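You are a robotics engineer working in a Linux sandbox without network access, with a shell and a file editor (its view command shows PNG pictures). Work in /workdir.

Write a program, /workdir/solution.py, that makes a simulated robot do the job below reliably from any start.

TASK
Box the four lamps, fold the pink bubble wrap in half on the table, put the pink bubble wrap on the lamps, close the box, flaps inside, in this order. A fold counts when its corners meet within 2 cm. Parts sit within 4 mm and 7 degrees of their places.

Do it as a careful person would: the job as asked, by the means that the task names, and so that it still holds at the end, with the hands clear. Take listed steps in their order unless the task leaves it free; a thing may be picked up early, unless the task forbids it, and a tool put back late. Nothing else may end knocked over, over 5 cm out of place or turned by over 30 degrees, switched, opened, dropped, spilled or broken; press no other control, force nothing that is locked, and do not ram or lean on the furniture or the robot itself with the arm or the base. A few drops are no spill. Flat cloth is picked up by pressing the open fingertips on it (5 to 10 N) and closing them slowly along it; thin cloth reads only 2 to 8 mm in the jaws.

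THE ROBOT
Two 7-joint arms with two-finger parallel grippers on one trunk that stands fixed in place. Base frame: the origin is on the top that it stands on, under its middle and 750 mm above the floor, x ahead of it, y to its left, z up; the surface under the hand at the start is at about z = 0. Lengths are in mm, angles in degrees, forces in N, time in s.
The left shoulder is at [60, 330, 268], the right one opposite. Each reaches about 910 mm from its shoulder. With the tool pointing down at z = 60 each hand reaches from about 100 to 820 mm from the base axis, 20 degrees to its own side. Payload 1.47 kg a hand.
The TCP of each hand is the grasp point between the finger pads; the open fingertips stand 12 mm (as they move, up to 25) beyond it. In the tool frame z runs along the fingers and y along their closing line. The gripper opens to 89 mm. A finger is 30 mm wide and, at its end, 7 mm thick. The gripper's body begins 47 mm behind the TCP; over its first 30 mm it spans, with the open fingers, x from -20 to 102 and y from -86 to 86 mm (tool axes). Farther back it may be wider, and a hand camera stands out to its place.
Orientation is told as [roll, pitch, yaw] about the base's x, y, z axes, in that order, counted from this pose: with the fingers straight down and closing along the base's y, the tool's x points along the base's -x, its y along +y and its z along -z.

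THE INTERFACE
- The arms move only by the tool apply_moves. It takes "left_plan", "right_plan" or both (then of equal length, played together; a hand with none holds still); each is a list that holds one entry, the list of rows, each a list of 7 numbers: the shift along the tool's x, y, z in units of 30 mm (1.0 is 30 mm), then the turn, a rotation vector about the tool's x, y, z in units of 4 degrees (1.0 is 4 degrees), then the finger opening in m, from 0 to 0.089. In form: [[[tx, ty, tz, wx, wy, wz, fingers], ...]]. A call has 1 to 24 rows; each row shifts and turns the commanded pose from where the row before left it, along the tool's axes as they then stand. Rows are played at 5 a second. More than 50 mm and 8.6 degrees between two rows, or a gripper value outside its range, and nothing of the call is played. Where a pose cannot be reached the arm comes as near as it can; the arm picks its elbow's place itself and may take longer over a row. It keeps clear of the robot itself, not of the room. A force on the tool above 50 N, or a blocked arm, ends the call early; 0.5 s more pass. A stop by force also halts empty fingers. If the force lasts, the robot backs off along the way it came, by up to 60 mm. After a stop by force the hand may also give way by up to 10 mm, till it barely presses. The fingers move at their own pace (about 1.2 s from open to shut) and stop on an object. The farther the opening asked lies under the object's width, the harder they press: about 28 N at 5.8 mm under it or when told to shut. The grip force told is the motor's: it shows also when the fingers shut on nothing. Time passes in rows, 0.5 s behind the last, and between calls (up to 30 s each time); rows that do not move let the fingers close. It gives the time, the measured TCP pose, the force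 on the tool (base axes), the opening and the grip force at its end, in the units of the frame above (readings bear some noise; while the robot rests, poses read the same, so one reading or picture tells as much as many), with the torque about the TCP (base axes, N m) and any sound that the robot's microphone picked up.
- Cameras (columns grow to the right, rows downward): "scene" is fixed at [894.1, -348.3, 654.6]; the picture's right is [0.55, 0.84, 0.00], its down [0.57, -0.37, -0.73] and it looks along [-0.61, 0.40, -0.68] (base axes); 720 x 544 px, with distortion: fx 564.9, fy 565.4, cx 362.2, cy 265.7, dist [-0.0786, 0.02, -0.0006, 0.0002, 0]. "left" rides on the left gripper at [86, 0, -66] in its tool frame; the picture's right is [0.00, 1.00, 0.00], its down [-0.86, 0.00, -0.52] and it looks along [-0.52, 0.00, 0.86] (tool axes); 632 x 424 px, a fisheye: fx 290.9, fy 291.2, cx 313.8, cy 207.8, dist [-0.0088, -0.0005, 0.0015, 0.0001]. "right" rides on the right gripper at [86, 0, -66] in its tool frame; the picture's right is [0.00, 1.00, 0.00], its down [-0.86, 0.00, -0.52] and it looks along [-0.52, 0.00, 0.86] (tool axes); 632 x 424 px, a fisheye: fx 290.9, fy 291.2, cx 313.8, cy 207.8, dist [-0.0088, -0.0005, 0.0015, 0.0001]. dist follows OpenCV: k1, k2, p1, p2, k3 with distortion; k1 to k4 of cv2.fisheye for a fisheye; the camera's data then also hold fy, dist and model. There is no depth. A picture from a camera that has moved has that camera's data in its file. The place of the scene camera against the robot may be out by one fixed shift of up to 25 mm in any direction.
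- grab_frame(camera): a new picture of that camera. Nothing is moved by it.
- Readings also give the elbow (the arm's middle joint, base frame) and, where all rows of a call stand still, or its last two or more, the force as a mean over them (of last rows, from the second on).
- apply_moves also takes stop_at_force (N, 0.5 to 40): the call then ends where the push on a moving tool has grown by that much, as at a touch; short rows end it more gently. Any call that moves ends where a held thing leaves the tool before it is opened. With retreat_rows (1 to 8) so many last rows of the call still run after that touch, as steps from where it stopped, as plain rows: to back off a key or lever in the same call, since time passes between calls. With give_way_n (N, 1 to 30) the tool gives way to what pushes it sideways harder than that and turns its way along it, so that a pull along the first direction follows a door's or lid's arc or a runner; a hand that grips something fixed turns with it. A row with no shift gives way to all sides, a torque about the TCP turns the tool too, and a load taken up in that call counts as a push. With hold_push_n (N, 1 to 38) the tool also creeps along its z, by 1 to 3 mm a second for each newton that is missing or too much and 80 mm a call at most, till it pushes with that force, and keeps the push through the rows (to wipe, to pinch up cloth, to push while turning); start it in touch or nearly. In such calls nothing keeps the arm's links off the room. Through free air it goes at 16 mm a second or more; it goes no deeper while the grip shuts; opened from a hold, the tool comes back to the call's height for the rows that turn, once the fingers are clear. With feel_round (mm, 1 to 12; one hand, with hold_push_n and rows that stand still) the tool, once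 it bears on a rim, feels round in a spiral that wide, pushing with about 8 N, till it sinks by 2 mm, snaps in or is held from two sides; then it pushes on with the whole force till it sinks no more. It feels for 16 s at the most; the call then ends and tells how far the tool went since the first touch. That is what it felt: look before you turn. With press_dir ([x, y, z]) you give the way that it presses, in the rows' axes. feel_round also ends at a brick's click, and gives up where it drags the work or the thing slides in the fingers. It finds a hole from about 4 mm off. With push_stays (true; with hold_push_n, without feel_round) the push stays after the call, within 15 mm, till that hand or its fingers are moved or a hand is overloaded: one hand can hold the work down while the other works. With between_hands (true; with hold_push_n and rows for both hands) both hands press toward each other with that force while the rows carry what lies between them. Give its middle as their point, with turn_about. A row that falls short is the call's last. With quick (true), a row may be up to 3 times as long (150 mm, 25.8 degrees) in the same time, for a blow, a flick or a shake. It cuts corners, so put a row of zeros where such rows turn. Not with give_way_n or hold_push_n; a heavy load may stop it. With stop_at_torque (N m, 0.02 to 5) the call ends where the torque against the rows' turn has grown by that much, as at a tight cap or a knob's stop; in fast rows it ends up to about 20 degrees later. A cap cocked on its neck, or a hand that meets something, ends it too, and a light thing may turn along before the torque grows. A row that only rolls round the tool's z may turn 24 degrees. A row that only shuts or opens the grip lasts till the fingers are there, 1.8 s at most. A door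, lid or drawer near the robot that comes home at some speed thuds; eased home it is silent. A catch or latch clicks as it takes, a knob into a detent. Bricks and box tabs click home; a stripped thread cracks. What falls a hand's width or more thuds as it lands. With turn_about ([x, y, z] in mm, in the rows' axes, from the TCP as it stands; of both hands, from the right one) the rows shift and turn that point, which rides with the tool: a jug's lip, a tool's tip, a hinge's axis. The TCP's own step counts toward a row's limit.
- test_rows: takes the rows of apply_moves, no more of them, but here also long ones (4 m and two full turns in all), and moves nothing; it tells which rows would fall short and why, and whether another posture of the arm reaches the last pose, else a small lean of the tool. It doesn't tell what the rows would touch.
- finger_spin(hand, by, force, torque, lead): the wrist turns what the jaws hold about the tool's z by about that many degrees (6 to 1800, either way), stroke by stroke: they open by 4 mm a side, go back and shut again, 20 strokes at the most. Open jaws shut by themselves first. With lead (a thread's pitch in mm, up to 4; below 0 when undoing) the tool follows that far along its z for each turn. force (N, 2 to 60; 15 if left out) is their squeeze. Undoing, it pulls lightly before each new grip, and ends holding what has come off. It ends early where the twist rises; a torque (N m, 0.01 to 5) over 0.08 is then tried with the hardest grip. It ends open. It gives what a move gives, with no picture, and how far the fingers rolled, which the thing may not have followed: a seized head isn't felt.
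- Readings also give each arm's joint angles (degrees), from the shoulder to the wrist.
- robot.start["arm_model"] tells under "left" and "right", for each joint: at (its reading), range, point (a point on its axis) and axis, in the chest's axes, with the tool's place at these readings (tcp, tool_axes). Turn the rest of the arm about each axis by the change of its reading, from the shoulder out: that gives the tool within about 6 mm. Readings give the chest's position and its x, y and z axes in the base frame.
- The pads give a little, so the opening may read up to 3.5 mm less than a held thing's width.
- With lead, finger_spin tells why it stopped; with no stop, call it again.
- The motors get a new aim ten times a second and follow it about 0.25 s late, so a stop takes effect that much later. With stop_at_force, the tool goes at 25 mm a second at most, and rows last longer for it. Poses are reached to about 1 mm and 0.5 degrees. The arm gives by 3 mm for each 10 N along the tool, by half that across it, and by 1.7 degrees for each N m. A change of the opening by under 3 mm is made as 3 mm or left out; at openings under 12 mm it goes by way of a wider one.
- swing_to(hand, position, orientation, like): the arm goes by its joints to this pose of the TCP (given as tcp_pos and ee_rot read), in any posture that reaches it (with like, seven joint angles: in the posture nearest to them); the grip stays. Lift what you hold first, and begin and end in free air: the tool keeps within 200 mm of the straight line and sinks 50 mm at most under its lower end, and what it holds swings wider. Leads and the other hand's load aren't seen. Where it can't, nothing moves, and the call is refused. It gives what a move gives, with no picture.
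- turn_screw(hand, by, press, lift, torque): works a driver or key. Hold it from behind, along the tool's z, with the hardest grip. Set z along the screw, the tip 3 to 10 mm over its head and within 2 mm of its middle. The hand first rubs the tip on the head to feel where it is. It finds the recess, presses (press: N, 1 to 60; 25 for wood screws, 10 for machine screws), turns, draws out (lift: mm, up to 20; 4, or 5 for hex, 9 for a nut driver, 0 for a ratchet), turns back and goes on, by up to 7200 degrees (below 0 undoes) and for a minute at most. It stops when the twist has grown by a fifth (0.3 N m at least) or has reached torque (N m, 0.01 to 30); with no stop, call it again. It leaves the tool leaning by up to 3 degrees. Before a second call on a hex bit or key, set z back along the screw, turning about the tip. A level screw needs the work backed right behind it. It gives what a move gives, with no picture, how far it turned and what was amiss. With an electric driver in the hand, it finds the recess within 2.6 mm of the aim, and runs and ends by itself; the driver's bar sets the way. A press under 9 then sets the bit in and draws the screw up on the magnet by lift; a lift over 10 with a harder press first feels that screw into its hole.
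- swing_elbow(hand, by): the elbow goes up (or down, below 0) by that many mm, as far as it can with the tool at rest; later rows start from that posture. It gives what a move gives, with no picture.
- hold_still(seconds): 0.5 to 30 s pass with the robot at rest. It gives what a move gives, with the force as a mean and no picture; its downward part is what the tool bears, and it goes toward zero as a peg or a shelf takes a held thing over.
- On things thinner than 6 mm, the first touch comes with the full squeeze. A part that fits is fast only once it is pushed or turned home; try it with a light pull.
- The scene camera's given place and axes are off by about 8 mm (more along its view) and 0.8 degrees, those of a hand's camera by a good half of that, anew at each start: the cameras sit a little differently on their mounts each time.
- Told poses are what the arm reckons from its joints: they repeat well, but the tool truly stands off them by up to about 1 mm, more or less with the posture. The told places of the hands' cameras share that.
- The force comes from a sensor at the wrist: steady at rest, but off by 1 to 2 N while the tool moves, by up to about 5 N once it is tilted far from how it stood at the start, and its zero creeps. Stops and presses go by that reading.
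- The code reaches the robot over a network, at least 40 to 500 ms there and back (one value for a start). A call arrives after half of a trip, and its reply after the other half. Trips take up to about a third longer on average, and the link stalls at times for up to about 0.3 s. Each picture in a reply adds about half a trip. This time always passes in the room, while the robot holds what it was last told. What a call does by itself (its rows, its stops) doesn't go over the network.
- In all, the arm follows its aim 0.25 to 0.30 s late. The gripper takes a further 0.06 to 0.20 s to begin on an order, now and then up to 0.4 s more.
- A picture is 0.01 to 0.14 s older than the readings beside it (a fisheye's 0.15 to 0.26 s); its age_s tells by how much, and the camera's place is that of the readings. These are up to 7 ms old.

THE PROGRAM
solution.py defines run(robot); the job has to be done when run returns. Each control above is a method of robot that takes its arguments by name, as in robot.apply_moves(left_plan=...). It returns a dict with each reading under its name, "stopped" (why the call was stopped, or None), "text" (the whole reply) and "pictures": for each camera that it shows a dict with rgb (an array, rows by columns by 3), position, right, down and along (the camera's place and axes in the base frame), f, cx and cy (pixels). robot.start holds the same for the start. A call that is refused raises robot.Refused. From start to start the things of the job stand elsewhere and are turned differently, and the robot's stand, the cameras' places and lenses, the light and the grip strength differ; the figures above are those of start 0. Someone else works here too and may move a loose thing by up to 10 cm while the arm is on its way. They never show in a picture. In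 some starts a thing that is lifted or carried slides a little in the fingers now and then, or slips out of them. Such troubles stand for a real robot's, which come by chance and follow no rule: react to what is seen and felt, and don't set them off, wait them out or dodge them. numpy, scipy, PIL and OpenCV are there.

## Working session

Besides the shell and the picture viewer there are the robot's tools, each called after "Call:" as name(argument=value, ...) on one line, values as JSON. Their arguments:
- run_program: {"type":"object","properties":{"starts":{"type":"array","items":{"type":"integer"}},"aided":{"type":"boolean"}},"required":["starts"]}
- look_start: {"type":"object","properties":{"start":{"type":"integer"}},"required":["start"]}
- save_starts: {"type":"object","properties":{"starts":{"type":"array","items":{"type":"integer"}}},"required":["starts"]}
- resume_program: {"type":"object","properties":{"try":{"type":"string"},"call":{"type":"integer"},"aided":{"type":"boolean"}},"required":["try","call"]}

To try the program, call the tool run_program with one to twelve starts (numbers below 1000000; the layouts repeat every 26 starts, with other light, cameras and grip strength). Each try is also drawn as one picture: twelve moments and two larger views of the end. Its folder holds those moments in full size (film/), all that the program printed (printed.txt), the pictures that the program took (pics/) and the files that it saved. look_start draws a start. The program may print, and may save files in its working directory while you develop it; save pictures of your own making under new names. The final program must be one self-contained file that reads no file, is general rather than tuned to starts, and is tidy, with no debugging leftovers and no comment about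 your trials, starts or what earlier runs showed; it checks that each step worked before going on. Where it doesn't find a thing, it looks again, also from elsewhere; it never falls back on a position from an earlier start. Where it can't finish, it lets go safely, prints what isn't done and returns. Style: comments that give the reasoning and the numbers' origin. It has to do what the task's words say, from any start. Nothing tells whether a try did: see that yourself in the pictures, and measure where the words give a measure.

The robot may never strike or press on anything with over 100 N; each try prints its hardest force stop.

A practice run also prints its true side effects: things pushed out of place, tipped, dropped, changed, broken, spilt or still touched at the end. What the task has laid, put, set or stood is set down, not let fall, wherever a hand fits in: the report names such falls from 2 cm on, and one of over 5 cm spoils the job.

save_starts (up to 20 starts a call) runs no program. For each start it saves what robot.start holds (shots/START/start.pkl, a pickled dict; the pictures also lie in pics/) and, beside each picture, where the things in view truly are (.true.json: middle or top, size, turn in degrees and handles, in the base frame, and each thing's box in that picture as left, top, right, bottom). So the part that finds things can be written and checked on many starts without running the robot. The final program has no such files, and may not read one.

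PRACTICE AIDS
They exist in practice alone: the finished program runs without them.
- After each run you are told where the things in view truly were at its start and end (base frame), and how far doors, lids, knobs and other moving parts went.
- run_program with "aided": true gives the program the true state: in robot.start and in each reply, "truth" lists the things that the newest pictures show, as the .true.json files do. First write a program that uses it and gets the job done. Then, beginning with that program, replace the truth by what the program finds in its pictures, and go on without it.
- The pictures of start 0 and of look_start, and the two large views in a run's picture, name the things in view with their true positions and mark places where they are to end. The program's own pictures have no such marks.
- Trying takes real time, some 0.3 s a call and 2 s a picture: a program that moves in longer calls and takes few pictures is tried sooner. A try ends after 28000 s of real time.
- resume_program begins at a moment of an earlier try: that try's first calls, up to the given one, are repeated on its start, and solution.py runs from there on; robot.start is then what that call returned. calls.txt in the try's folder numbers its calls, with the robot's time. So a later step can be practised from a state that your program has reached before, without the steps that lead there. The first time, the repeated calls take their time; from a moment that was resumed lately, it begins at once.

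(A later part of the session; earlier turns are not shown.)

```bash
cd /workdir; sed -n 420,800p solution.py
```

```text
    Parameters: the middle of the fold, the yaw, the width near the free edges and the length.
    """
    colour, height, period, span = Camera.pink, 15, 180, 200
    rest, spread, slack = (175, 136), (30, 30, 10, 15, 20), 5

    @staticmethod
    def template(u, v):
        return rectangle(u, v + 68, 87, 69, 20)

    @classmethod
    def outline(cls, pose, eye):
        """The fold is wavy, so only its middle is used, where the fingers will take it."""
        sheet, half, end = cls(pose), pose[3] / 2, -pose[4]
        return trace((sheet.at(-20, 0, 26), sheet.at(20, 0, 26), sheet.v, 10),
                     (sheet.at(-70, end, 5), sheet.at(70, end, 5), -sheet.v, 12),
                     *[(sheet.at(s * half, end + 22, 6), sheet.at(s * half, end + 66, 14), s * sheet.u, 12) for s in (-1, 1)])


class Lamp(Frame):
    """A wrapped lamp, lying along u: an oval bar 42 high that tapers to an edge at each end.

    Parameters: x, y, yaw, length and width as they show, and the height of its axis.
    """
    colour, height, period, span = Camera.film, 22, 180, 110
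    rest, spread, slack = (152, 41, 20), (20, 20, 10, 20, 10, .01), 4
    BULGE = 5.6  # the jaws meet the highest bubbles, which stand this much beyond the mean outline

    @staticmethod
    def template(u, v):
        return rectangle(u, v, 70, 20, 14) * (abs(u) < 70)

    @classmethod
    def outline(cls, pose, eye):
        lamp, lines = cls(pose), []
        half, wide, z = pose[3] / 2, pose[4] / 2, pose[5]
        for side in (-1, 1):
            # Where the line of sight grazes the oval.
            out = unit(np.cross(lamp.u, lamp.at(0, side * wide, z) - eye))
            out *= np.sign(out @ lamp.v * side)
            v, rise = np.array([wide ** 2 * (out @ lamp.v), 18 ** 2 * out[2]]) / np.hypot(wide * (out @ lamp.v), 18 * out[2])
            lines.append((lamp.at(18 - half, v, z + rise), lamp.at(half - 18, v, z + rise), out, 16))
            lines.append((lamp.at(side * half, -wide / 2, z + 2), lamp.at(side * half, wide / 2, z + 2), side * lamp.u, 7))
        return trace(*lines)


# ---------------------------------------------------------------- finding things

def fit(shape, views, guess, reaches=(14, 6, 4)):
    """Fits a shape to the edges in some views of one camera, and its mount too while that is unknown.

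    Gives the parameters and their support: the part of the visible outline that met an edge.
    That is taken apart for the edges along u and along v, since either kind alone lets it slide.
    """
    camera, size = views[0].camera, len(guess)
    prior, spread = np.array(guess, float), np.array(shape.spread, float)
    if not camera.calibrated:
        # A hand camera is told to be off by about 4 mm and 0.5 degrees.
        camera.mount = np.zeros(6)
        prior, spread = np.r_[prior, camera.mount], np.r_[spread, 4, 4, 4, .5, .5, .5]
    now = prior

    def misses(values):
        if not camera.calibrated:
            camera.mount = values[size:]
        return np.concatenate([
            ((view.project(shape.outline(values, view.place)[0]) - seen.pixels) * seen.normal).sum(1)
            for view, seen in zip(views, edges)])

    for reach in reaches:
        edges = [view.edges(shape.outline(now, view.place), shape.colour, reach) for view in views]
        found = np.concatenate([seen.found for seen in edges])
        for step in range(5):
            # Gauss-Newton, with weights that shut out false edges more and more.
            miss = misses(now)
            slope = np.stack([(misses(now + nudge) - miss) / .05 for nudge in np.eye(len(now)) * .05], 1)
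            weight = found / (1 + (miss / max(.6 * shape.slack, reach / 2 ** step)) ** 2) ** 2
            now = now - np.linalg.solve(slope.T @ (slope * weight[:, None]) + np.diag(spread ** -2),
                                        slope.T @ (weight * miss) + (now - prior) / spread ** 2)
    met = found & (np.abs(misses(now)) < shape.slack)
    visible = np.concatenate([seen.visible for seen in edges])
    along_u = np.tile(np.abs(shape.outline(now, views[0].place)[1] @ level(now[2])) > .7, len(views))
    support = min((met & visible & kind).sum() / max(8, (visible & kind).sum()) for kind in (along_u, ~along_u))
    return now[:size], support


def candidates(shape, view, count, apart_by=40):
    """The best places for a shape's template on a chart of the table, at 4 mm and 4 degrees."""
    grid = np.stack([*np.meshgrid(np.arange(60., 800, 4), np.arange(-860., 640, 4), indexing='ij'),
                     np.full((185, 375), float(shape.height))], -1)
    chart = view.chart(grid, shape.colour)
    x, y = np.meshgrid(*[np.arange(-(shape.span // 4), shape.span // 4 + 1) * 4.] * 2, indexing='ij')
    best, best_yaw = np.full(chart.shape, -1.), np.zeros(chart.shape)
    for yaw in np.arange(-shape.period / 2, shape.period / 2, 4):
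        kernel = shape.template(x * cosd(yaw) + y * sind(yaw), y * cosd(yaw) - x * sind(yaw))
        kernel = kernel / np.where(kernel > 0, kernel[kernel > 0].sum(), -kernel[kernel < 0].sum()) / 2
        score = cv2.filter2D(chart, -1, kernel.astype(np.float32), borderType=cv2.BORDER_CONSTANT)
        best_yaw[score > best] = yaw
        best = np.maximum(best, score)
    for _ in range(count):
        peak = np.unravel_index(best.argmax(), best.shape)
        if best[peak] < .3:
            return
        yield np.array([*grid[peak][:2], best_yaw[peak], *shape.rest])
        best[np.linalg.norm(grid - grid[peak], axis=-1) < apart_by] = -1


def locate(shape, view, guess=None):
    """The shape's parameters, or None: where it was last seen if it is still there, else anywhere."""
    if guess is not None:
        pose, support = fit(shape, [view], guess)
        if support > .45:
            return pose
    fits = [fit(shape, [view], pose) for pose in candidates(shape, view, 4)]
    pose, support = max(fits, key=lambda result: result[1], default=(None, 0))
    return pose if support > .45 else None


def table_beside(view, lamp, distance):
    """How much table shows along a lamp's -v and +v sides, at a distance from its outline."""
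    along = np.arange(-50, 51, 5)
    return [view.share(Frame(lamp).at(along, side * (lamp[4] / 2 + distance), 20), Camera.table) for side in (-1, 1)]


def find_lamps(view, free_sides):
    """Every clear bar of a lamp's size (they show 131 to 168 long and 34 to 47 wide) on the table."""
    lamps = []
    fits = [fit(Lamp, [view], guess, reaches=(24, 14, 6)) for guess in candidates(Lamp, view, 12, apart_by=30)]
    for pose, support in sorted(fits, key=lambda result: -result[1]):
        sized = 115 < pose[3] < 182 and 27 < pose[4] < 54
        # A wall of the white tray looks much the same, but has not the table on both sides.
        alone = sum(share > .3 for share in table_beside(view, pose, 7)) >= free_sides
        if support > .6 and sized and alone and all(apart(pose, other) > 30 for other in lamps):
            lamps.append(pose)
    return lamps


def learn_card(view, pose):
    """Takes the card's colour from the open lid, where the picture shows it."""
    u, r = np.meshgrid(np.arange(-80, 81, 10), np.arange(15, 120, 10))
    points = Box(pose).on_lid(pose[3], u, r)
    pixels = view.project(points[view.chart(points, Camera.card) > 0])
    if len(pixels) > 30:
        view.camera.pale = np.median(chroma(view.sample(view.smooth, pixels)), 0)


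def lamp_columns(view, box):
    """For each mm across the box's inside, how much of its middle 100 mm along v is lamp."""
    u, v = np.meshgrid(np.arange(-Box.INSIDE, Box.INSIDE + 1), np.arange(-50, 51, 2))
    return (view.chart(box.at(u, v, 28), Camera.film_in_box) > 0).mean(0)


# ---------------------------------------------------------------- moving

# A waypoint. What is None stays as it was; `rows` is the least number of rows (0.2 s each).
To = namedtuple('To', 'place axes opening rows', defaults=(None, None, None, 1))


class Arms:
    """Turns waypoints in the base frame into the robot's rows, and keeps the latest readings."""
    # Beside the work, out of the other hand's way and of its pictures.
    PARKED = {'left': np.array([250., 590., 320.]), 'right': np.array([330., -480., 300.])}
    # A swing may sink 50 mm; from here the fingertips still clear the bin (130), the highest thing.
    SWING_HEIGHT = 210

    def __init__(self, robot):
        self.robot, self.reading = robot, robot.start
        self.models, self.chest = robot.start['arm_model'], np.array(robot.start['chest position'], float)
        self.cameras = {hand: Camera() for hand in SHOULDER}
        self.place, self.axes = {}, {}  # as last commanded
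        self.opening = {hand: OPEN for hand in SHOULDER}
        for hand in SHOULDER:
            self._adopt(hand)

    def tcp(self, hand):
        return np.array(self.reading[hand + '_tcp_pos'], float)

    def tool_axes(self, hand):
        return Rotation.from_euler('xyz', self.reading[hand + '_ee_rot'], degrees=True).as_matrix() @ FINGERS_DOWN

    def width(self, hand):
        return self.reading[hand + '_grip_width']

    def squeeze(self, hand):
        return self.reading[hand + '_grasp_force']

    def _adopt(self, hand):
        self.place[hand], self.axes[hand] = self.tcp(hand), self.tool_axes(hand)

    def _call(self, control, **arguments):
        try:
            reply = getattr(self.robot, control)(**arguments)
        except self.robot.Refused as refusal:
            raise Setback(f'{control} was refused: {refusal}') from None
        if 'left_tcp_pos' in reply:
            self.reading = reply
        return reply

    def wait(self, seconds):
        self._call('hold_still', seconds=seconds)

    def look(self, hand):
        """A picture lags its readings by up to 0.26 s, so the hand rests first."""
        self.wait(.5)
        picture = self._call('grab_frame', camera=hand)['pictures'][hand]
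        return View(self.cameras[hand], picture, self.tcp(hand), self.tool_axes(hand), self.width(hand))

    def poses(self, hand, way, step=45, turn_step=8):
        """One (place, axes, opening) a row. The yaw goes the way round that the last joint allows."""
        place, axes, opening = self.place[hand], self.axes[hand], self.opening[hand]
        yaw, lean = yaw_and_lean(axes)
        last_joint = self.reading[hand + '_joint angles'][6]
        wound = azimuth(hand, place, axes) + 180 + (last_joint if hand == 'left' else -last_joint)
        yaw = wound + wrapped(yaw - wound)
        poses = []
        for to in way:
            new_place = place if to.place is None else np.asarray(to.place, float)
            new_opening = opening if to.opening is None else to.opening
            new_yaw, new_lean = yaw, lean
            if to.axes is not None:
                new_yaw, new_lean = yaw_and_lean(to.axes)
                facing = azimuth(hand, new_place, to.axes)
                new_yaw = facing + (new_yaw - facing) % 360
            angle = abs(new_yaw - yaw) + np.degrees(norm(new_lean - lean))
            count = max(to.rows, int(np.ceil(max(norm(new_place - place) / step, angle / turn_step) - 1e-6)))
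            for k in np.arange(1, count + 1) / count:
                tilt = Rotation.from_rotvec(lean + (new_lean - lean) * k).as_matrix()
                poses.append((place + (new_place - place) * k, tilt @ pointing_down(yaw + (new_yaw - yaw) * k),
                              opening + (new_opening - opening) * k))
            place, opening, yaw, lean = new_place, new_opening, new_yaw, new_lean
        return poses

    def _rows(self, hand, poses):
        place, axes, rows = self.place[hand], self.axes[hand], []
        for new_place, new_axes, opening in poses:
            spin = Rotation.from_matrix(axes.T @ new_axes).as_rotvec(degrees=True)
            row = *(axes.T @ (new_place - place) / 30), *(spin / 4), np.clip(opening, 0, OPEN) / 1000
            rows.append([float(number) for number in row])
            place, axes = new_place, new_axes
        return rows

    def play(self, plans, **options):
        """Plays equally long lists of poses, one for each hand. True if an asked-for touch ended it."""
        for first in range(0, len(next(iter(plans.values()))), 24):
            parts = {hand: poses[first:first + 24] for hand, poses in plans.items()}
            rows = {hand + '_plan': [self._rows(hand, poses)] for hand, poses in parts.items()}
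            stopped = self._call('apply_moves', **rows, **options)['stopped']
            short = False
            for hand, poses in parts.items():
                self.place[hand], self.axes[hand], self.opening[hand] = poses[-1]
                missed = norm(self.tcp(hand) - self.place[hand]) > 12
                if stopped or missed or 'hold_push_n' in options:
                    self._adopt(hand)
                short |= missed and 'hold_push_n' not in options
            if stopped and 'as was asked' in stopped:
                return True
            if stopped or short:
                raise Setback(stopped or 'a hand fell short of its aim')
        return False

    def go(self, hand, *way, step=45, turn_step=8, **options):
        return self.play({hand: self.poses(hand, way, step, turn_step)}, **options)

    def grip(self, hand, opening):
        self.go(hand, To(opening=opening))

    def shift(self, hand, by, **options):
        return self.go(hand, To(self.place[hand] + by), **options)

    def rise(self, hand, z):
        if self.place[hand][2] < z - 1:
            self.go(hand, To(at_height(self.place[hand], z)))

    def _posture(self, hand, place, axes):
        """Joint angles for a pose with the elbow straight up (third joint at 0), far from all limits."""
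        model = self.models[hand]

        def error(free):
            spin, shift = np.eye(3), np.zeros(3)
            for rest, point, axis, angle in zip(model['at'], model['point'], model['axis'], np.insert(free, 2, 0)):
                joint = turn(axis, angle - rest)
                spin, shift = spin @ joint, shift + spin @ (point - joint @ point)
            twist = Rotation.from_matrix(spin @ np.transpose(model['tool_axes']) @ axes.T).as_rotvec()
            return np.r_[spin @ model['tcp'] + shift + self.chest - place, 200 * twist]

        sign, facing = (1 if hand == 'right' else -1), azimuth(hand, place, axes)
        low, high = np.delete(model['range'], 2, 0).T
        seed = [sign * facing, 0, 115, 0, 65, sign * (180 - (yaw_and_lean(axes)[0] - facing) % 360)]
        best = least_squares(error, np.clip(seed, low + 1, high - 1), bounds=(low, high), max_nfev=60)
        return np.insert(best.x, 2, 0)

    def _swing(self, hand, place, axes):
        angles = Rotation.from_matrix(axes @ FINGERS_DOWN).as_euler('xyz', degrees=True)
        return self._call('swing_to', hand=hand, position=place.tolist(), orientation=angles.tolist(),
                          like=self._posture(hand, place, axes).tolist())

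    def swing(self, hand, place, axes):
        """To a pose in free air by the joints, which also undoes any drift of the elbow."""
        self.rise(hand, self.SWING_HEIGHT)
        place = np.asarray(place, float)
        try:
            reply = self._swing(hand, place, axes)
        except Setback:
            # A wide swing strays too far from the straight line to be allowed; two halves stray less.
            halfway = at_height((self.place[hand] + place) / 2, max(self.place[hand][2], place[2]))
            self._swing(hand, halfway, pointing_down(azimuth(hand, halfway) + 180))
            self._adopt(hand)
            reply = self._swing(hand, place, axes)
        self.place[hand], self.axes[hand] = place, axes
        if reply['stopped'] or norm(self.tcp(hand) - place) > 12:
            self._adopt(hand)
            raise Setback(reply['stopped'] or 'a swing fell short of its aim')

    def park(self, hand):
        spot = self.PARKED[hand]
        if norm(self.place[hand] - spot) > 5:
            self.swing(hand, spot, pointing_down(azimuth(hand, spot) + 180))

    def view(self, hand, target, distance, bearing=None, tilt=0):
        """Looks at a point along a bearing (if none: back toward the shoulder), `tilt` off the vertical.

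        The camera looks 31 degrees off the fingers. Leaning the hand by 21 of them puts the
        target a little above the picture's middle, clear of the fingers.
        """
        if bearing is None:
            bearing = heading(SHOULDER[hand] - target)
        axes = leaning(bearing, -level(bearing), tilt - 21)
        sight = level(bearing) * sind(tilt) - UP * cosd(tilt)
        self.swing(hand, target - sight * distance - axes @ CAMERA_IN_TOOL, axes)
        return self.look(hand)


# ---------------------------------------------------------------- the job

def lower_tip(axes, opening):
    """From the TCP to the lower fingertip's inner edge, for a hand that leans in its closing plane."""
    return axes[:, 2] * tip(opening) - axes[:, 1] * np.sign(axes[2, 1]) * opening / 2


def closing_about(point, axes, start, end, rows):
    """Waypoints that change the opening while the lower fingertip stays at a point."""
    return [To(point - lower_tip(axes, opening), axes, opening) for opening in np.linspace(start, end, rows + 1)[1:]]


def runs(flags):
    """(first, one past last) of each run of true values."""
    return np.flatnonzero(np.diff(np.r_[0, flags, 0])).reshape(-1, 2)


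class Job:
    """The steps. The box is slid to two work places, both counted from the bin beside it:

    for packing, with its lid away from the robot, where it covers neither lamps nor wrap;
    for closing, with its lid to the left, so that one hand is at its front and one behind the lid.
    """

    def __init__(self, robot):
        self.arms = Arms(robot)
        self.bin = self.box = self.wrap = None  # parameters as last seen
        self.lane = None  # y of the packing place
        self.doubted = []  # where a close look found no lamp
        self.closing = False  # whether the flaps may have been moved

    # ------------------------------------------------------------ getting ready

    def get_ready(self):
        self.arms.park('left')
        self.survey()
        self.bring_box_to_pack()
        self.box = self.calibrate('right', Box, self.box)
        self.arms.park('right')
        self.arms.cameras['left'].balance(self.arms.view('left', np.array([420., self.lane + 330, 0]), 500, 180))
        if self.see_wrap() is not FlatWrap:
            raise Setback('the wrap does not lie open')
        self.wrap = self.calibrate('left', FlatWrap, self.wrap)

    def wide_views(self, hand):
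        """Views of the hand's half of the table from high up, one after the other."""
        sign = 1 if hand == 'left' else -1
        for x, y in ((380, 170), (400, 0), (380, 340)):
            yield self.arms.view(hand, np.array([x, sign * y, 0.]), 520, 180)
```

```bash
cd /workdir; sed -n 800,1160p solution.py
```

```text
    def survey(self):
        for view in self.wide_views('right'):
            view.camera.balance(view)
            if self.bin is None:
                self.bin = locate(Bin, view)
            if self.box is None:
                self.box = locate(Box, view)
            if self.bin is not None and self.box is not None:
                break
        else:
            raise Setback('the box and the bin beside it were not both seen')
        # The flap on the bin's side (167 from the box's middle, x from 418 to 587) stays 20 off the rim.
        out = Bin(self.bin).v * np.sign(Bin(self.bin).v[1])
        self.lane = self.bin[1] + max((130.5 - (x - self.bin[0]) * out[0]) / out[1] for x in (418, 587)) + 187

    def calibrate(self, hand, shape, pose):
        """Finds how a camera sits on its mount: the one mount for which views from all round agree."""
        camera = self.arms.cameras[hand]
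        camera.calibrated = False
        for _ in range(2):
            views = []
            # Two distances tell the mount's shift along the view, the two sides tell the rest.
            for distance, swing, tilt in ((420, 0, 0), (300, -80, 20), (270, 0, 0), (300, 80, 20)):
                toward = at_height(pose, 0) - SHOULDER[hand]  # beyond 560 the side views are out of reach
                target = SHOULDER[hand] + unit(toward) * min(norm(toward), 560) + UP * shape.height
                view = self.arms.view(hand, target, distance, heading(-toward) + swing, tilt)
                seen = locate(shape, view, pose)
                if seen is not None:
                    # The mount's error explains 20 mm at most; beyond that the thing was moved.
                    views = views + [view] if apart(seen, pose) < 20 else [view]
                    pose = seen
            if len(views) >= 3:
                fitted, support = fit(shape, views, pose)
                if support > .65:
                    camera.calibrated = True
                    return fitted
        raise Setback(f'the views of the {hand} camera do not agree')

    # ------------------------------------------------------------ moving the box

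    def spot_box(self, view):
        pose = locate(OpenLid if self.closing else Box, view, self.box)
        if pose is not None:
            self.box = pose
            learn_card(view, pose)
        return pose is not None

    def box_stayed(self, view):
        """A close look past a held thing shows too little to find the box, but enough to confirm it."""
        pose, support = fit(Box, [view], self.box)
        return support > .3 and apart(pose, self.box) < 6

    def see_box(self):
        """The right camera's view from above the box."""
        self.arms.park('left')

        def from_above():
            if self.closing:
                return self.arms.view('right', Box(self.box).at(0, 30, 50), 330, 180)
            return self.arms.view('right', at_height(self.box, 50), 300)

        before, view = self.box, from_above()
        if self.spot_box(view) and apart(before, self.box) < 40:
            return view
        if any(self.spot_box(wide) for wide in self.wide_views('right')):
            view = from_above()
            if self.spot_box(view):
                return view
        raise Setback('the open box is not to be seen')

    def bring_box_to_pack(self):
        """At x = 500 the box leaves the lamps free, which lie nearer, and both arms reach into it."""
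        return self.bring_box(np.array([500., self.lane, 0]), -90)

    def bring_box_to_close(self, leeway=1):
        """130 farther from the bin, the right hand has room to lean in front of the box."""
        return self.bring_box(np.array([480., self.lane + 130, 0]), 0, leeway)

    def bring_box(self, spot, yaw, leeway=1):
        """Slides the box to a place unless it is there. Gives the view that shows it there."""
        turning_spot = np.array([430., self.lane + 35, 0])  # the flaps swing clear of the bin here
        for _ in range(5):
            view = self.see_box()
            box = Box(self.box)
            if apart(box.centre, spot) < 15 * leeway and abs(box.yaw - yaw) < 5 * leeway:
                return view
            # The gripper's body, 86 to each side, must clear the bin, and the arm its own shoulder.
            wall = box.at(0, -90, 0)
            lack = max(100 - Bin(self.bin).clearance(wall), 200 - apart(wall, SHOULDER['right']))
            if lack > 0:
                self.nudge_box(unit(turning_spot + (0, 40, 0) - box.centre), lack + 30)
            elif abs(box.yaw - yaw) > 15:
                self.drag_box([(turning_spot, None), (turning_spot, yaw), (spot, yaw)])
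            else:
                self.drag_box([(spot, yaw)])
        raise Setback('the box does not come to its work place')

    def nudge_box(self, direction, distance):
        """Pushes the box from inside with the shut fingers, their tips between lamps (45) and rim (60)."""
        arms, box = self.arms, Box(self.box)
        to_wall = min(85 / max(abs(direction @ box.u), 1e-3), 75 / max(abs(direction @ box.v), 1e-3))
        start = box.centre + direction * (to_wall - 25)
        arms.swing('right', start + UP * arms.SWING_HEIGHT, pointing_down(easy_yaw('right', start, box.yaw)))
        arms.go('right', To(start + UP * 100, opening=0, rows=6))
        if not arms.go('right', To(start + UP * 73), step=6, stop_at_force=6):
            arms.shift('right', direction * (25 + distance), step=12)
        arms.go('right', To(arms.place['right'] - direction * 10), To(arms.place['right'] + UP * 100, opening=OPEN))

    def drag_box(self, stations):
        """Slides the box through (middle, yaw) stations, held by the top 13 mm of its front wall.

        If the box has been moved meanwhile or the fingers land on it, nothing is done: the caller looks again.
        """
        arms, box = self.arms, Box(self.box)

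        def grasp(centre, yaw, z):
            return Frame([*centre[:2], yaw]).at(0, -90, z)

        def wrist_travel(flip):
            """How far the last joint gets from its middle, with the hand this way round."""
            facing = azimuth('right', grasp(box.centre, box.yaw, 0))
            now = (box.yaw + flip - facing) % 360
            return max(abs(now - 180 + (0 if yaw is None else yaw - box.yaw)
                           - azimuth('right', grasp(centre, box.yaw if yaw is None else yaw, 0)) + facing)
                       for centre, yaw in [(box.centre, None), *stations])

        flip = min((0, 180), key=wrist_travel)
        arms.swing('right', grasp(box.centre, box.yaw, 230), pointing_down(box.yaw + flip))
        arms.grip('right', 40)
        if not self.spot_box(arms.look('right')) or apart(self.box, box.centre) > 25:
            return
        box = Box(self.box)
        arms.go('right', To(grasp(box.centre, box.yaw, 95), pointing_down(box.yaw + flip)))
        if arms.go('right', To(grasp(box.centre, box.yaw, 71)), step=6, stop_at_force=8):
            return
        arms.grip('right', 0)
        way, centre, yaw = [], box.centre, box.yaw
        for next_centre, next_yaw in stations:
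            next_yaw = yaw if next_yaw is None else next_yaw
            count = int(abs(next_yaw - yaw) / 6) + 1
            for k in np.arange(1, count + 1) / count:
                between = yaw + (next_yaw - yaw) * k
                way.append(To(grasp(centre + (next_centre - centre) * k, between, 71), pointing_down(between + flip)))
            centre, yaw = next_centre, next_yaw
        arms.go('right', *way, step=20)
        arms.grip('right', 24)
        arms.go('right', To(arms.place['right'] + UP * 45), To(at_height(arms.place['right'], 210), opening=OPEN))

    # ------------------------------------------------------------ the lamps

    def box_lamps(self):
        """Side by side the lamps take 186 of the 196 mm, and a finger needs 15 beside a wall.

        So the two wide ones go in first, one near each wall; the fingers then spread what is in
        the box to the walls before the next goes into the gap, the short one last.
        """
        spread_for = None
        for _ in range(12):
            view = self.bring_box_to_pack()
            filled = lamp_columns(view, Box(self.box)) > .5
            # One to four lamps show 47, 94, 129 and 169 wide.
            packed = int(np.searchsorted((20, 68, 111, 149), filled.sum()))
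            if packed == 4:
                return
            first, last = max(runs(~filled), key=lambda run: run[1] - run[0])
            shown = np.array([filled[:first].sum(), filled[last:].sum()])
            counts = np.round(shown / 43)  # on either side of the gap; each shows 4 narrower than it packs
            gap = np.array([first, last - 1]) - Box.INSIDE + np.minimum(counts, 1) * (2, -2)
            widest_gap = (Box.INSIDE - shown - 4 * counts) * (-1, 1)
            if spread_for != packed and np.ptp(gap) < min(np.ptp(widest_gap), 100) - 4:
                self.spread(gap, widest_gap)
                spread_for = packed
                continue
            lamps = self.see_lamps(4 - packed)
            lamp = max(lamps, key=lambda pose: pose[4] if packed < 2 else pose[3])
            # The right arm reaches 700 with the fingers down.
            hand = 'right' if apart(lamp, SHOULDER['right']) < 690 else 'left'
            lamp = self.pick_lamp(hand, lamp)
            if self.draw_out(hand, lamp):
                continue
            # The lamp goes to the gap's emptier side, as far as its finger allows.
            play = max(0, (np.ptp(gap) - lamp[4] - Lamp.BULGE) / 2 - 15.5)
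            try:
                self.put_lamp(hand, lamp, gap.mean() + (play if counts[1] <= counts[0] else -play))
            except Setback:
                self.put_back(hand, lamp)
                raise
        raise Setback('the four lamps are not all in the box')

    def see_lamps(self, wanted):
        """The lamps outside the box and the bin; if some are missing, it looks from elsewhere."""
        def doubted(pose):
            return any(apart(pose, place) < 20 for place in self.doubted)

        def lamps_in(view, free_sides):
            """The bin (130 to its rim) holds things that are no part of the job."""
            return [pose for pose in find_lamps(view, free_sides) if pose[1] > self.bin[1] + 150]

        views, most = [], []
        for x, y, distance in ((300, 300, 400), (400, 220, 480), (240, 380, 380), (300, 60, 480)):
            toward = np.array([x, self.lane + y, 0.]) - SHOULDER['right']
            views.append(self.arms.view('right', SHOULDER['right'] + unit(toward) * min(norm(toward), 600), distance))
            Box(self.box).hide_in(views[-1])
            most = max(most, lamps_in(views[-1], 2), key=len)
            if len(most) >= wanted:
                break
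        # The last resort is a lamp that lies close beside something.
        most = most or [pose for view in views for pose in lamps_in(view, 1) if not doubted(pose)]
        if not most:
            raise Setback('a lamp is not to be seen')
        return sorted(most, key=doubted)[:wanted]

    @staticmethod
    def lamp_grasp_height(lamp):
        """The fingertips go below the lamp's widest part (21 high), to 13 above the table.

        The short lamp is held higher: it goes in last, where its neighbours stop the fingers early.
        """
        return (13 if lamp[3] > 142 else 17) + tip(lamp[4] + Lamp.BULGE)

    @staticmethod
    def crowding(hand, point):
        """How much too near the other arm a point is: a wrist is kept 190 from the other shoulder."""
        return max(0, 200 - apart(point, SHOULDER[OTHER[hand]]))

    def pick_lamp(self, hand, lamp):
        """Grips a lamp, by its middle if the hand can get there. Gives it as seen from close by."""
        arms = self.arms

        def grasp(z):
            points = [Frame(lamp).at(u, 0, z) for u in sorted(range(-50, 51, 10), key=abs)]
            return min(points, key=lambda point: self.crowding(hand, point))

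        arms.park(OTHER[hand])
        yaw = easy_yaw(hand, grasp(0), lamp[2])
        arms.swing(hand, grasp(arms.SWING_HEIGHT), pointing_down(yaw))
        arms.go(hand, To(grasp(135), opening=lamp[4] + 20, rows=3))
        view = arms.look(hand)
        Box(self.box).hide_in(view)
        seen, support = fit(Lamp, [view], lamp, reaches=(24, 14, 6))
        if support < .6 or abs(seen[3] - lamp[3]) > 14:
            self.doubted.append(lamp)
            raise Setback('the lamp is no longer where it was seen')
        lamp, width = seen, seen[4] + Lamp.BULGE
        yaw += wrapped(lamp[2] - yaw, 180)
        # A finger is 14 thick from 8 above its tip on, and the things here lie as little as 19 apart.
        arms.go(hand, To(grasp(76), pointing_down(yaw), width + 9))
        if arms.go(hand, To(grasp(self.lamp_grasp_height(lamp))), step=6, stop_at_force=3):
            arms.shift(hand, UP * 3)  # the fingertips come forward that much as they close
        tips = arms.tcp(hand)[2] - tip(width)
        if tips > 33:  # the top quarter of a lamp gives no hold
            raise Setback('the fingers met something above the lamp')
        # The lamps are glass: 7 mm under their width holds with about 13 N, half the full squeeze.
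        arms.go(hand, To(opening=width + 1, rows=2), To(opening=width - 7, rows=3), To())
        for _ in range(2):
            if arms.squeeze(hand) < 7:
                arms.go(hand, To(opening=arms.opening[hand] - 3, rows=2), To())
        if arms.squeeze(hand) < 5:
            self.doubted.append(lamp)
            raise Setback('the fingers closed on no lamp')
        if tips > 21:
            # Held above its widest part it can't be carried, but it can be slid to the side with more room.
            room = table_beside(view, lamp, 12)
            arms.shift(hand, Frame(lamp).v * (12 if room[1] > room[0] else -12), step=4)
            arms.grip(hand, width + 6)
            raise Setback('a finger had no room beside the lamp')
        return lamp

    def draw_out(self, hand, lamp):
        """If the held lamp lies partly under a flap or too near the other arm, slides it out and lets go."""
        arms, frame, box = self.arms, Frame(lamp), Box(self.box)
        for shift in sorted(range(-90, 91, 10), key=abs):
            margin = 15 if shift else 0  # a hidden end may be that much farther than it seems
            corners = [frame.at(shift + end * (lamp[3] / 2 + margin), side * lamp[4] / 2, 0) for end in (-1, 1) for side in (-1, 1)]
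            crowded = any(self.crowding(hand, frame.at(shift + end * margin, 0, 0)) for end in (-1, 1))
            if not crowded and not any(box.covers(corner, 6) for corner in corners):
                break
        if shift:
            arms.shift(hand, frame.u * shift, step=12)
            arms.grip(hand, arms.width(hand) + 14)
            arms.rise(hand, 120)
        return bool(shift)

    def put_lamp(self, hand, lamp, u):
        arms, box, seat = self.arms, Box(self.box), self.lamp_grasp_height(lamp)
        yaw = easy_yaw(hand, box.at(u, 0, 0), box.yaw + 90)
        over_box = To(box.at(u, 0, 120), pointing_down(yaw)), To(box.at(u, 0, seat + 68))

        def past_lamp(view):
            """The view without what the held lamp (170 x 48 at most, and a margin) may cover."""
            held = np.stack(np.meshgrid((-95, 95), (-28, 28), (seat - 42, seat)), -1).reshape(-1, 3)
            view.hide(arms.tcp(hand) + held @ arms.tool_axes(hand).T)
            return view

        arms.go(hand, To(at_height(arms.place[hand], 120), rows=3), *over_box)
        # One picture shows how the lamp sits in the fingers and whether the box is still there.
        view = arms.look(hand)
        offset = self.lamp_offset(hand, view, lamp, seat)
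        if not self.box_stayed(past_lamp(view)):
            if not self.box_stayed(past_lamp(arms.view(hand, box.at(0, 0, 50), 330))):
                raise Setback('the box is no longer where it was seen')
            arms.go(hand, *over_box)
        if abs(offset) > 18:  # held farther out, it tips in the fingers
            raise Setback('the lamp is held too far from its middle')
        forward = -level(yaw)
        aim = box.at(u, 0, 0) - forward * offset
        # The long lamps have 2.5 mm to spare at each end. Where one meets the rim (it then stops
        # over 30 high), it is tried a little to either side.
        for dodge in (0, 4, -4, 9, -9):
            spot = aim + forward * dodge
            arms.go(hand, To(at_height(arms.place[hand], seat + 66)), To(spot + UP * (seat + 66), pointing_down(yaw)))
            arms.go(hand, To(spot + UP * (seat + 4)), step=5, stop_at_force=5)
            if arms.tcp(hand)[2] < seat + 30:
                arms.grip(hand, arms.width(hand) + 7)
                arms.shift(hand, UP * 60, step=15)
                return
        raise Setback('the lamp does not go into the box')

    def put_back(self, hand, lamp):
        """Sets a lamp that is still held down where it was taken from."""
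        arms = self.arms
        if arms.squeeze(hand) > 4:
            seat = self.lamp_grasp_height(lamp)
            arms.rise(hand, 140)
            arms.go(hand, To(at_height(lamp, 140), pointing_down(easy_yaw(hand, at_height(lamp, 0), lamp[2]))))
            arms.go(hand, To(at_height(lamp, seat + 1)), step=6, stop_at_force=5)
            arms.grip(hand, arms.width(hand) + 14)

    def lamp_offset(self, hand, view, lamp, seat):
        """How far the held lamp's middle is from the TCP along the tool's x, by the end under the camera."""
        arms = self.arms
        if arms.squeeze(hand) < 4:
            raise Setback('the lamp is not in the fingers')
        x, y = np.meshgrid(np.arange(25., 125), np.arange(-12., 13, 2))
        pixels = view.project(arms.tcp(hand) + np.stack([x, y, np.full(x.shape, seat - 18)], -1) @ arms.tool_axes(hand).T)
        blueness = np.median(chroma(view.sample(view.smooth, pixels)) @ Camera.BLUER, 0)
        # The film is 0.11 bluer than the card behind it, and half of that 2 mm before its end.
        film = (blueness > blueness[:20].mean() - .06) & view.sample(view.free, pixels).all(0)
        return x[0, np.argmin(film)] + 1 - lamp[3] / 2

    def spread(self, gap, widest_gap):
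        """Opens the fingers (9 thick each) in a gap, so that they push the lamps to the walls."""
        arms, box = self.arms, Box(self.box)
        axes = pointing_down(easy_yaw('right', box.centre, box.yaw + 90))
        arms.swing('right', box.at(gap.mean(), 0, arms.SWING_HEIGHT), axes)
        arms.go('right', To(box.at(gap.mean(), 0, 85), opening=0, rows=6))
        arms.go('right', To(box.at(gap.mean(), 0, 38)), step=6, stop_at_force=5)
        opening = min(np.ptp(widest_gap) - 18, OPEN)
        arms.go('right', To(box.at(widest_gap.mean(), 0, arms.place['right'][2]), opening=opening, rows=10))
        arms.go('right', To(opening=opening - 8, rows=2), To(arms.place['right'] + UP * 70))

    # ------------------------------------------------------------ the wrap

    def see_wrap(self):
        """Finds the wrap on the table with the left camera. Gives its shape, flat or folded."""
        arms = self.arms
        arms.park('right')
        # The sheet lies on the box's other side from the bin; the later views are wider and to either side.
        for x, y, distance in ((500, 380, 420), (400, 250, 500), (450, 520, 500)):
            view = arms.view('left', np.array([x, self.lane + y, 0.]), distance, 180)
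```

```bash
cd /workdir; sed -n 1160,1515p solution.py
```

```text
            view = arms.view('left', np.array([x, self.lane + y, 0.]), distance, 180)
            Box(self.box).hide_in(view)
            for shape in (FlatWrap, FoldedWrap):
                self.wrap = locate(shape, view)
                if self.wrap is not None:
                    return shape
        raise Setback('the wrap is not to be seen lying open or folded')

    def fold_place(self):
        """Where the fold is let go: the sheet then lies beyond the open lid (410 from the lane)."""
        return Frame([540, self.lane + 545, 0])

    def fold_wrap(self):
        if self.see_wrap() is FlatWrap:
            if apart(self.box, (500, self.lane)) > 30:
                self.bring_box_to_pack()
                self.see_wrap()
            self.pinch_middle()
            self.lay_folded()
        self.see_fold()
        # The lower half stays as it was laid, its edge 121 from the place of the fold, so what shows
        # beyond is the upper half's overhang. Over 30 means that the whole sheet has been shifted.
        overhang = -121 - self.fold_place().local(Frame(self.wrap).at(0, -self.wrap[4], 0))[1]
        if 12.5 < overhang < 30:
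            self.push_edge_back(overhang - 7)
            self.see_fold()
        # Square on each other the halves show 172 wide and 135 long; with corners 20 apart, 185 or 143.
        if self.wrap[3] > 185 or self.wrap[4] > 143:
            self.take_by_fold()
            self.lay_folded()
            raise Setback('the corners did not meet, so it was laid down anew')

    def push_edge_back(self, distance):
        """The shut fingers (7 from their middle to their face) push on the upper half's edge, which rolls back."""
        arms, sheet = self.arms, Frame(self.wrap)
        start = sheet.at(0, -self.wrap[4] - 22, tip(0))
        arms.swing('left', at_height(start, arms.SWING_HEIGHT), pointing_down(sheet.yaw + 180))
        arms.go('left', To(start + UP * 10, opening=0, rows=6))
        arms.go('left', To(start - UP * 6), step=3, stop_at_force=3)
        arms.shift('left', UP * .5 + sheet.v * (22 - 7 + distance), step=3)
        clear = arms.place['left'] - sheet.v * 12
        arms.go('left', To(clear + UP * 5), To(at_height(clear, 120)), To(opening=OPEN))

    def see_fold(self):
        """Looks at the folded wrap from straight above."""
        self.arms.park('right')
        view = self.arms.view('left', Frame(self.wrap).at(0, -75, 0), 280, 180)
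        pose = locate(FoldedWrap, view, self.wrap)
        if pose is None:
            raise Setback('the wrap does not lie folded')
        self.wrap = pose

    def pinch_middle(self):
        """Pinched up in its middle, the sheet hangs in two halves."""
        arms = self.arms
        # The sheet bends more easily one way: pinched square, its halves hang about 3 mm askew for
        # each degree that the jaws lack of this turn.
        turned = 180 + 9.5
        arms.swing('left', at_height(self.wrap, arms.SWING_HEIGHT), pointing_down(self.wrap[2] + turned))
        pose = locate(FlatWrap, arms.look('left'), self.wrap)
        if pose is None or apart(pose, self.wrap) > 30:
            raise Setback('the wrap is no longer where it was seen')
        # The loop of the fold takes its length from the upper half (-v), so that is made 4 the longer.
        self.wrap, spot, opening = pose, Frame(pose).at(0, 2, 0), 60
        arms.go('left', To(spot + UP * 80, pointing_down(pose[2] + turned), opening), To(spot + UP * (tip(opening) + 14)))
        arms.go('left', To(spot + UP * (tip(opening) - 5)), step=3, stop_at_force=3)
        seen, support = fit(FlatWrap, [arms.look('left')], pose)
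        if support < .35 or apart(seen, pose) > 5:
            raise Setback('the wrap is no longer where it was seen')
        # Cloth is picked up by closing slowly under a press of 5 to 10 N.
        arms.go('left', To(), To(opening=0, rows=12), To(rows=2), hold_push_n=7)
        arms.go('left', To(arms.place['left'] + UP * 180, pointing_down(180)), step=20)
        if not self.holds_wrap(arms.look('left')):
            raise Setback('the wrap did not come up with the fingers')

    def holds_wrap(self, view):
        """The fold of a held sheet runs from between the fingertips toward the camera."""
        arms = self.arms
        x, z = np.meshgrid(np.arange(25., 70, 3), np.arange(10., 30, 3))
        points = arms.tcp('left') + np.stack([x, np.zeros(x.shape), z], -1) @ arms.tool_axes('left').T
        flat = fit(FlatWrap, [view], self.wrap[:3])[1] > .6
        return view.share(points, Camera.pink) > .5 and not flat

    def lay_folded(self):
        """The hanging edges touch the table together; the hand then draws the fold away and down."""
        arms, fold = self.arms, self.fold_place()
        axes = leaning(180, fold.v, 45)  # any flatter, and the gripper's body would meet the table

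        def tips_at(v, z):
            return To(fold.at(0, v, z) - axes[:, 2] * 24, axes)

        # Half the sheet is 155 long: on this line its edges land 121 short of the fold and are not dragged.
        arms.go('left', tips_at(-165, 170), step=15, turn_step=6)
        arms.go('left', *[tips_at(v, z) for v, z in ((-115, 120), (-65, 70), (-25, 35), (0, 12))], step=12)
        # The loop swells as it is let go. The hand backs off with it, so as not to roll the upper half.
        point = arms.place['left'] + lower_tip(axes, 7)
        way = closing_about(point, axes, 7, 70, 8)
        arms.go('left', *[to._replace(place=to.place + fold.v * .7 * max(0, to.opening - 15)) for to in way])
        here = arms.place['left']
        arms.go('left', To(here + fold.v * 15 + UP * 2), To(here + fold.v * 25 + UP * 80), step=20)
        self.wrap = np.array([*fold.at(0, 10, 0)[:2], 0, *FoldedWrap.rest])

    def cover_lamps(self):
        if self.wrap_is_inside(self.bring_box_to_close()):
            return
        try:
            self.see_fold()
        except Setback:
            self.fold_wrap()
            self.bring_box_to_close()
            self.see_fold()
        self.take_by_fold()
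        self.lay_in_box()
        if not self.wrap_is_inside(self.see_box()):
            raise Setback('the wrap does not lie inside the box')

    def wrap_is_inside(self, view):
        """Pink all over the box's middle, and none beyond its walls (100 and 91, and 10 for the loop's height)."""
        box = Box(self.box)
        u, v = np.meshgrid(np.arange(-130, 131, 4), np.arange(-120, 121, 4))
        pink = view.chart(box.at(u, v, 62), Camera.pink) > 0
        return pink[(abs(u) < 60) & (abs(v) < 45)].mean() > .9 and pink[(abs(u) > 110) | (abs(v) > 103)].mean() < .02

    def take_by_fold(self):
        """One finger slides under the loop and stays still while the other comes down on it."""
        arms, sheet = self.arms, Frame(self.wrap)
        axes, opening = leaning(sheet.yaw + 180, sheet.v, 45), 66
        point = sheet.at(0, -26, 9)  # under the middle of the loop; the leaning finger's back is 5 lower
        ready = point - lower_tip(axes, opening)
        arms.swing('left', at_height(ready + sheet.v * 45, arms.SWING_HEIGHT), axes)
        arms.go('left', To(ready + sheet.v * 45 + UP * 60, opening=opening), step=20)
        if fit(FoldedWrap, [arms.look('left')], self.wrap)[1] < .6:
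            raise Setback('the wrap is no longer where it was seen')
        arms.go('left', To(ready + sheet.v * 40, rows=3), To(ready, rows=5))
        # The upper finger would draw the upper half back with it, so the hand goes in 8 deeper meanwhile.
        way = [to._replace(place=to.place - sheet.v * np.interp(to.opening, (13, 48), (8, 0)))
               for to in closing_about(point, axes, opening, 7, 10)]
        arms.go('left', *way, To(opening=0, rows=3))
        # Lifted toward its free edges, the sheet peels off the table instead of sliding.
        here = arms.place['left']
        arms.go('left', *[To(here + sheet.v * v + UP * z) for v, z in ((-30, 60), (-70, 170), (-75, 250))], step=15)

    def lay_in_box(self):
        """As on the table: the free edges touch the lamps near the front, the fold goes to the hinge."""
        arms, u = self.arms, 4  # off the middle, since the upper half skews to +u and the flaps centre it

        def tip_at(v, z):
            box = Box(self.box)
            axes = leaning(box.yaw + 180, box.v, 45)
            return To(box.at(u, v, z) - lower_tip(axes, 7), axes)

        over_table = To(arms.place['left'])
        arms.go('left', tip_at(-25, 245), step=20)
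        arms.wait(1)
        view = arms.look('left')
        if not self.holds_wrap(view):
            raise Setback('the wrap is not in the fingers')
        # The fold's end shows 80 to 87 from the fingers; anything else means that it has slid.
        x = np.arange(20., 130)
        points = arms.tcp('left') + np.stack([x, 0 * x, 0 * x + 10], -1) @ arms.tool_axes('left').T
        end = x[np.argmax(np.cumsum(view.chart(points, Camera.pink)))]
        u -= end - np.clip(end, 80, 87)
        view.hide_colour(Camera.pink)
        if not self.box_stayed(view):
            arms.go('left', over_table, step=20)
            found = self.spot_box(arms.view('right', at_height(self.box, 50), 380))
            arms.park('right')
            if not found:
                self.lay_folded()
                raise Setback('the box is no longer where it was seen')
        box, axes = Box(self.box), tip_at(0, 0).axes
        # The halves hang about 125 below the fingers and 50 before them; the lamps' tops are at 45.
        way = (-25, 245), (-25, 205), (-22, 175), (0, 125), (22, 85), (39, 56)
        arms.go('left', *[tip_at(v, z) for v, z in way], step=12)
        arms.go('left', *closing_about(box.at(u, *way[-1]), axes, 7, 70, 8))
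        here = arms.place['left']
        arms.go('left', To(here + box.v * 25 + UP * 10), To(here + box.v * 45 + UP * 30), step=10)
        arms.shift('left', box.v * 90 + UP * 120, step=20)

    # ------------------------------------------------------------ closing

    def close_box(self):
        if not (self.closing and self.see_lowered_lid()):
            self.fold_flaps()
            self.lower_lid()
        self.tuck_in()
        # The tuck holds a shut lid at 1 degree; with the tuck outside or on the rim it stands at 9 or more.
        if not self.see_lowered_lid() or self.box[3] > 3.5:
            raise Setback('the lid does not stay shut')

    def fold_flaps(self):
        self.closing = True
        # Each flap shoves the wrap's upper half sideways. The sheet's own skew is toward +u, so
        # the +u flap comes last and takes some of it back.
        for side in (-1, 1):
            if not self.flap_is_in(self.bring_box_to_close(leeway=2.5), side):
                self.fold_flap(side)
        view = self.see_box()
        if not all(self.flap_is_in(view, side) for side in (-1, 1)):
            raise Setback('a flap does not stay in')

    def flap_is_in(self, view, side):
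        """Whether its outer face shows beyond the slot, where it would at 45 degrees or less."""
        v, r = np.meshgrid(np.arange(-60, 61, 5), np.arange(62, 73, 2))
        return view.share(Box(self.box).on_flap(side, 42, v, r), Camera.outer_card) > .5

    def fold_flap(self, side):
        """The shut fingers slide under the flap from the front, sweep it over and press it flat."""
        arms, box = self.arms, Box(self.box)
        axes = leaning(box.yaw + 90, -box.v, 40)

        def tips_at(u, v, z):
            return To(box.at(side * u, v, z) - axes[:, 2] * tip(0), axes, 0)

        arms.swing('right', tips_at(150, -125, 190).place, axes)
        arms.go('right', tips_at(150, -125, 120)._replace(rows=5))
        if arms.go('right', tips_at(150, -125, 22), step=6, stop_at_force=6):
            raise Setback('the fingers met something in front of the flap')
        # The flap is 76 long and hinged at u = 100, z = 58; the tips stay about 50 from the hinge.
        arc = (150, -72, 22), (148, -72, 50), (140, -70, 78), (122, -66, 98), (100, -60, 108), (72, -58, 102), (55, -58, 85)
        arms.go('right', *[tips_at(*point) for point in arc], step=14)
        arms.go('right', tips_at(50, -58, 71), step=5)
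        arms.wait(3)  # the crease sets a little; let go, the flap springs back to about 36 degrees
        arms.go('right', tips_at(55, -58, 90), tips_at(70, -60, 130), tips_at(70, -90, 170), step=20)
        arms.grip('right', OPEN)

    def on_lid(self, angle):
        """Where the left hand's shut fingers, leant 40 degrees back, go to hold the lid at an angle.

        First their flat lifts the lid's end from below, then their tips push on its outer face,
        nearer to the hinge as it comes down, so as to leave room for the other hand.
        """
        box = Box(self.box)
        axes = leaning(box.yaw + 90, box.v, 40)  # a finger's edges are 15 from its middle, the card is 3 thick
        outward = box.v * sind(angle) + UP * cosd(angle)
        if angle > 130:
            point = box.on_lid(angle, 0, 176) + axes[:, 2] * 16 - axes[:, 0] * 16.5
        elif angle > 40:
            point = box.on_lid(angle, 0, 160) + outward * 1.5 - axes[:, 0] * 15
        else:
            point = box.on_lid(angle, 0, np.interp(angle, (12, 40), (150, 130))) + outward * 1.5 + axes[:, 0] * 15
        return To(point - axes[:, 2] * tip(0), axes, 0)

    def right_tips_at(self, v, z, lean, edge):
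        """The right hand from the front, open to 80, with the upper (1) or lower (-1) edge of its tips at (v, z)."""
        box = Box(self.box)
        axes = leaning(box.yaw + 90, -box.v, lean)
        return To(box.at(0, v, z) - axes[:, 2] * tip(80) + axes[:, 0] * 15 * edge, axes, 80)

    def raise_lid(self):
        """Bends up a lid that has sagged nearly to the table, from its side, where there is room under it."""
        arms, box = self.arms, Box(self.box)
        axes = leaning(box.yaw + 180, -box.u, 40)

        def tips_at(u, angle):
            point = box.on_lid(angle, u, 110) - UP * 19 - axes[:, 2] * tip(0)
            return To(point, axes, 0)

        beside = tips_at(-135, 195)
        arms.swing('left', at_height(beside.place, arms.SWING_HEIGHT), axes)
        arms.go('left', To(beside.place + UP * 40, opening=0, rows=6), beside._replace(rows=3))
        arms.go('left', *[tips_at(-90, angle) for angle in (195, 180, 165, 150, 135)], step=12)
        arms.wait(3)
        arms.go('left', *[tips_at(-90, angle) for angle in (150, 165, 180)], tips_at(-135, 180), step=12)

    def lower_lid(self):
        """The right hand holds both flaps down, one with each finger, till the lid is over them."""
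        arms = self.arms
        if self.box[3] > 190:  # its end is then under 30 high, too low for the fingers to get under
            arms.park('right')
            self.raise_lid()
            self.see_box()
        box, hover = Box(self.box), self.right_tips_at(-72, 188, 45, -1)
        arms.swing('right', at_height(hover.place, max(hover.place[2], arms.SWING_HEIGHT)), hover.axes)
        arms.go('right', self.right_tips_at(-72, 150, 45, -1)._replace(rows=5))
        arms.go('right', self.right_tips_at(-72, 68, 45, -1), step=12)
        arms.go('right', self.right_tips_at(-72, 58, 45, -1), step=3)
        # The left fingers come in from beyond the tuck, 3 mm above the table.
        under = self.on_lid(188.5)
        behind = under.place + box.v * 50
        arms.swing('left', at_height(behind, 230), under.axes)
        arms.go('left', To(behind + UP * 60, opening=0, rows=5), To(behind, rows=3), under._replace(rows=3))
        arms.go('left', *[self.on_lid(angle) for angle in np.linspace(188.5, 35, 22)[1:]], step=25)
        here = arms.place['right']
        arms.go('right', To(here + UP * 6), To(here + UP * 8 - box.v * 60), step=15)

    def tuck_in(self):
        """The tuck stands at 68 degrees and so points past the front wall; it has to be bent to 90."""
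        arms = self.arms
        ready = {'right': self.right_tips_at(-135, 106, 55, 1), 'left': self.on_lid(35)}
        for hand, to in ready.items():
            if norm(arms.place[hand] - to.place) > 100:
                arms.swing(hand, at_height(to.place, 260), to.axes)
                arms.go(hand, to._replace(rows=6))
        # At 12.2 degrees the tuck's end just clears the front wall.
        arms.go('left', *[self.on_lid(angle) for angle in (28, 20, 14, 12.2)])
        arms.go('right', ready['right'])
        # Card springs back the less the longer it is held: first the lid's hinge and the flaps are set.
        arms.go('left', self.on_lid(4), step=6)
        arms.go('left', self.on_lid(-2), step=2, stop_at_force=2)
        arms.wait(30)
        arms.go('left', self.on_lid(12.2), step=12)
        # The right fingertips follow the tuck's end on its arc; then the lid comes down and they leave.
        arc = [(-110, 106), (-104, 103), (-102, 95), (-99, 88), (-94, 81), (-89, 76)] + [(-84, 73)] * 4
        right = [self.right_tips_at(v, z, 55, 1) for v, z in arc + [(-105, 73), (-125, 73), (-125, 73)]]
        left = [self.on_lid(angle) for angle in [12.2] * 7 + [10.3, 7.7, 6.2, 3.9, 1.7, 0]]
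        arms.play({'right': [to[:3] for to in right], 'left': [to[:3] for to in left]})
        arms.wait(30)
        arms.shift('left', UP * 28, step=1.5)  # eased off slowly, the lid gathers no speed to jump open
        arms.shift('left', UP * 62)
        arms.go('right', self.right_tips_at(-150, 200, 55, 1))

    def see_lowered_lid(self):
        self.arms.park('left')
        view = self.arms.view('right', at_height(self.box, 60), 300, 180)
        pose = locate(LoweredLid, view, np.r_[self.box[:3], LoweredLid.rest])
        if pose is not None:
            self.box = pose
        return pose is not None

    # ------------------------------------------------------------ when something went wrong

    def let_go(self):
        """Sets down whatever a hand may hold, opens it and lifts it clear."""
        arms = self.arms
        for hand in SHOULDER:
            if arms.squeeze(hand) > 4 and arms.width(hand) > 1:
                arms.go(hand, To(at_height(arms.place[hand], min(40, arms.place[hand][2]))), step=6, stop_at_force=4)
                arms.grip(hand, min(arms.width(hand) + 16, OPEN))
            arms.rise(hand, arms.SWING_HEIGHT)
            arms.grip(hand, OPEN)


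def run(robot):
    job = Job(robot)
    # Each step with the number of attempts it is given; the lamps' step handles four things.
    steps = [('make room and set up the cameras', job.get_ready, 3),
             ('box the four lamps', job.box_lamps, 7),
             ('fold the wrap in half', job.fold_wrap, 4),
             ('put the wrap on the lamps', job.cover_lamps, 4),
             ('close the box', job.close_box, 4)]
    for number, (name, step, attempts) in enumerate(steps):
        for _ in range(attempts):
            try:
                step()
                break
            except (Setback, ValueError) as setback:  # the second: a fit that ran wild
                print(f'Could not {name}: {setback}')
                try:
                    job.let_go()
                except Setback as second:
                    print(f'Could not lift the hands clear: {second}')
        else:
            print('Not done:', '; '.join(name for name, _, _ in steps[number:]))
            return
    print('Done.')
```

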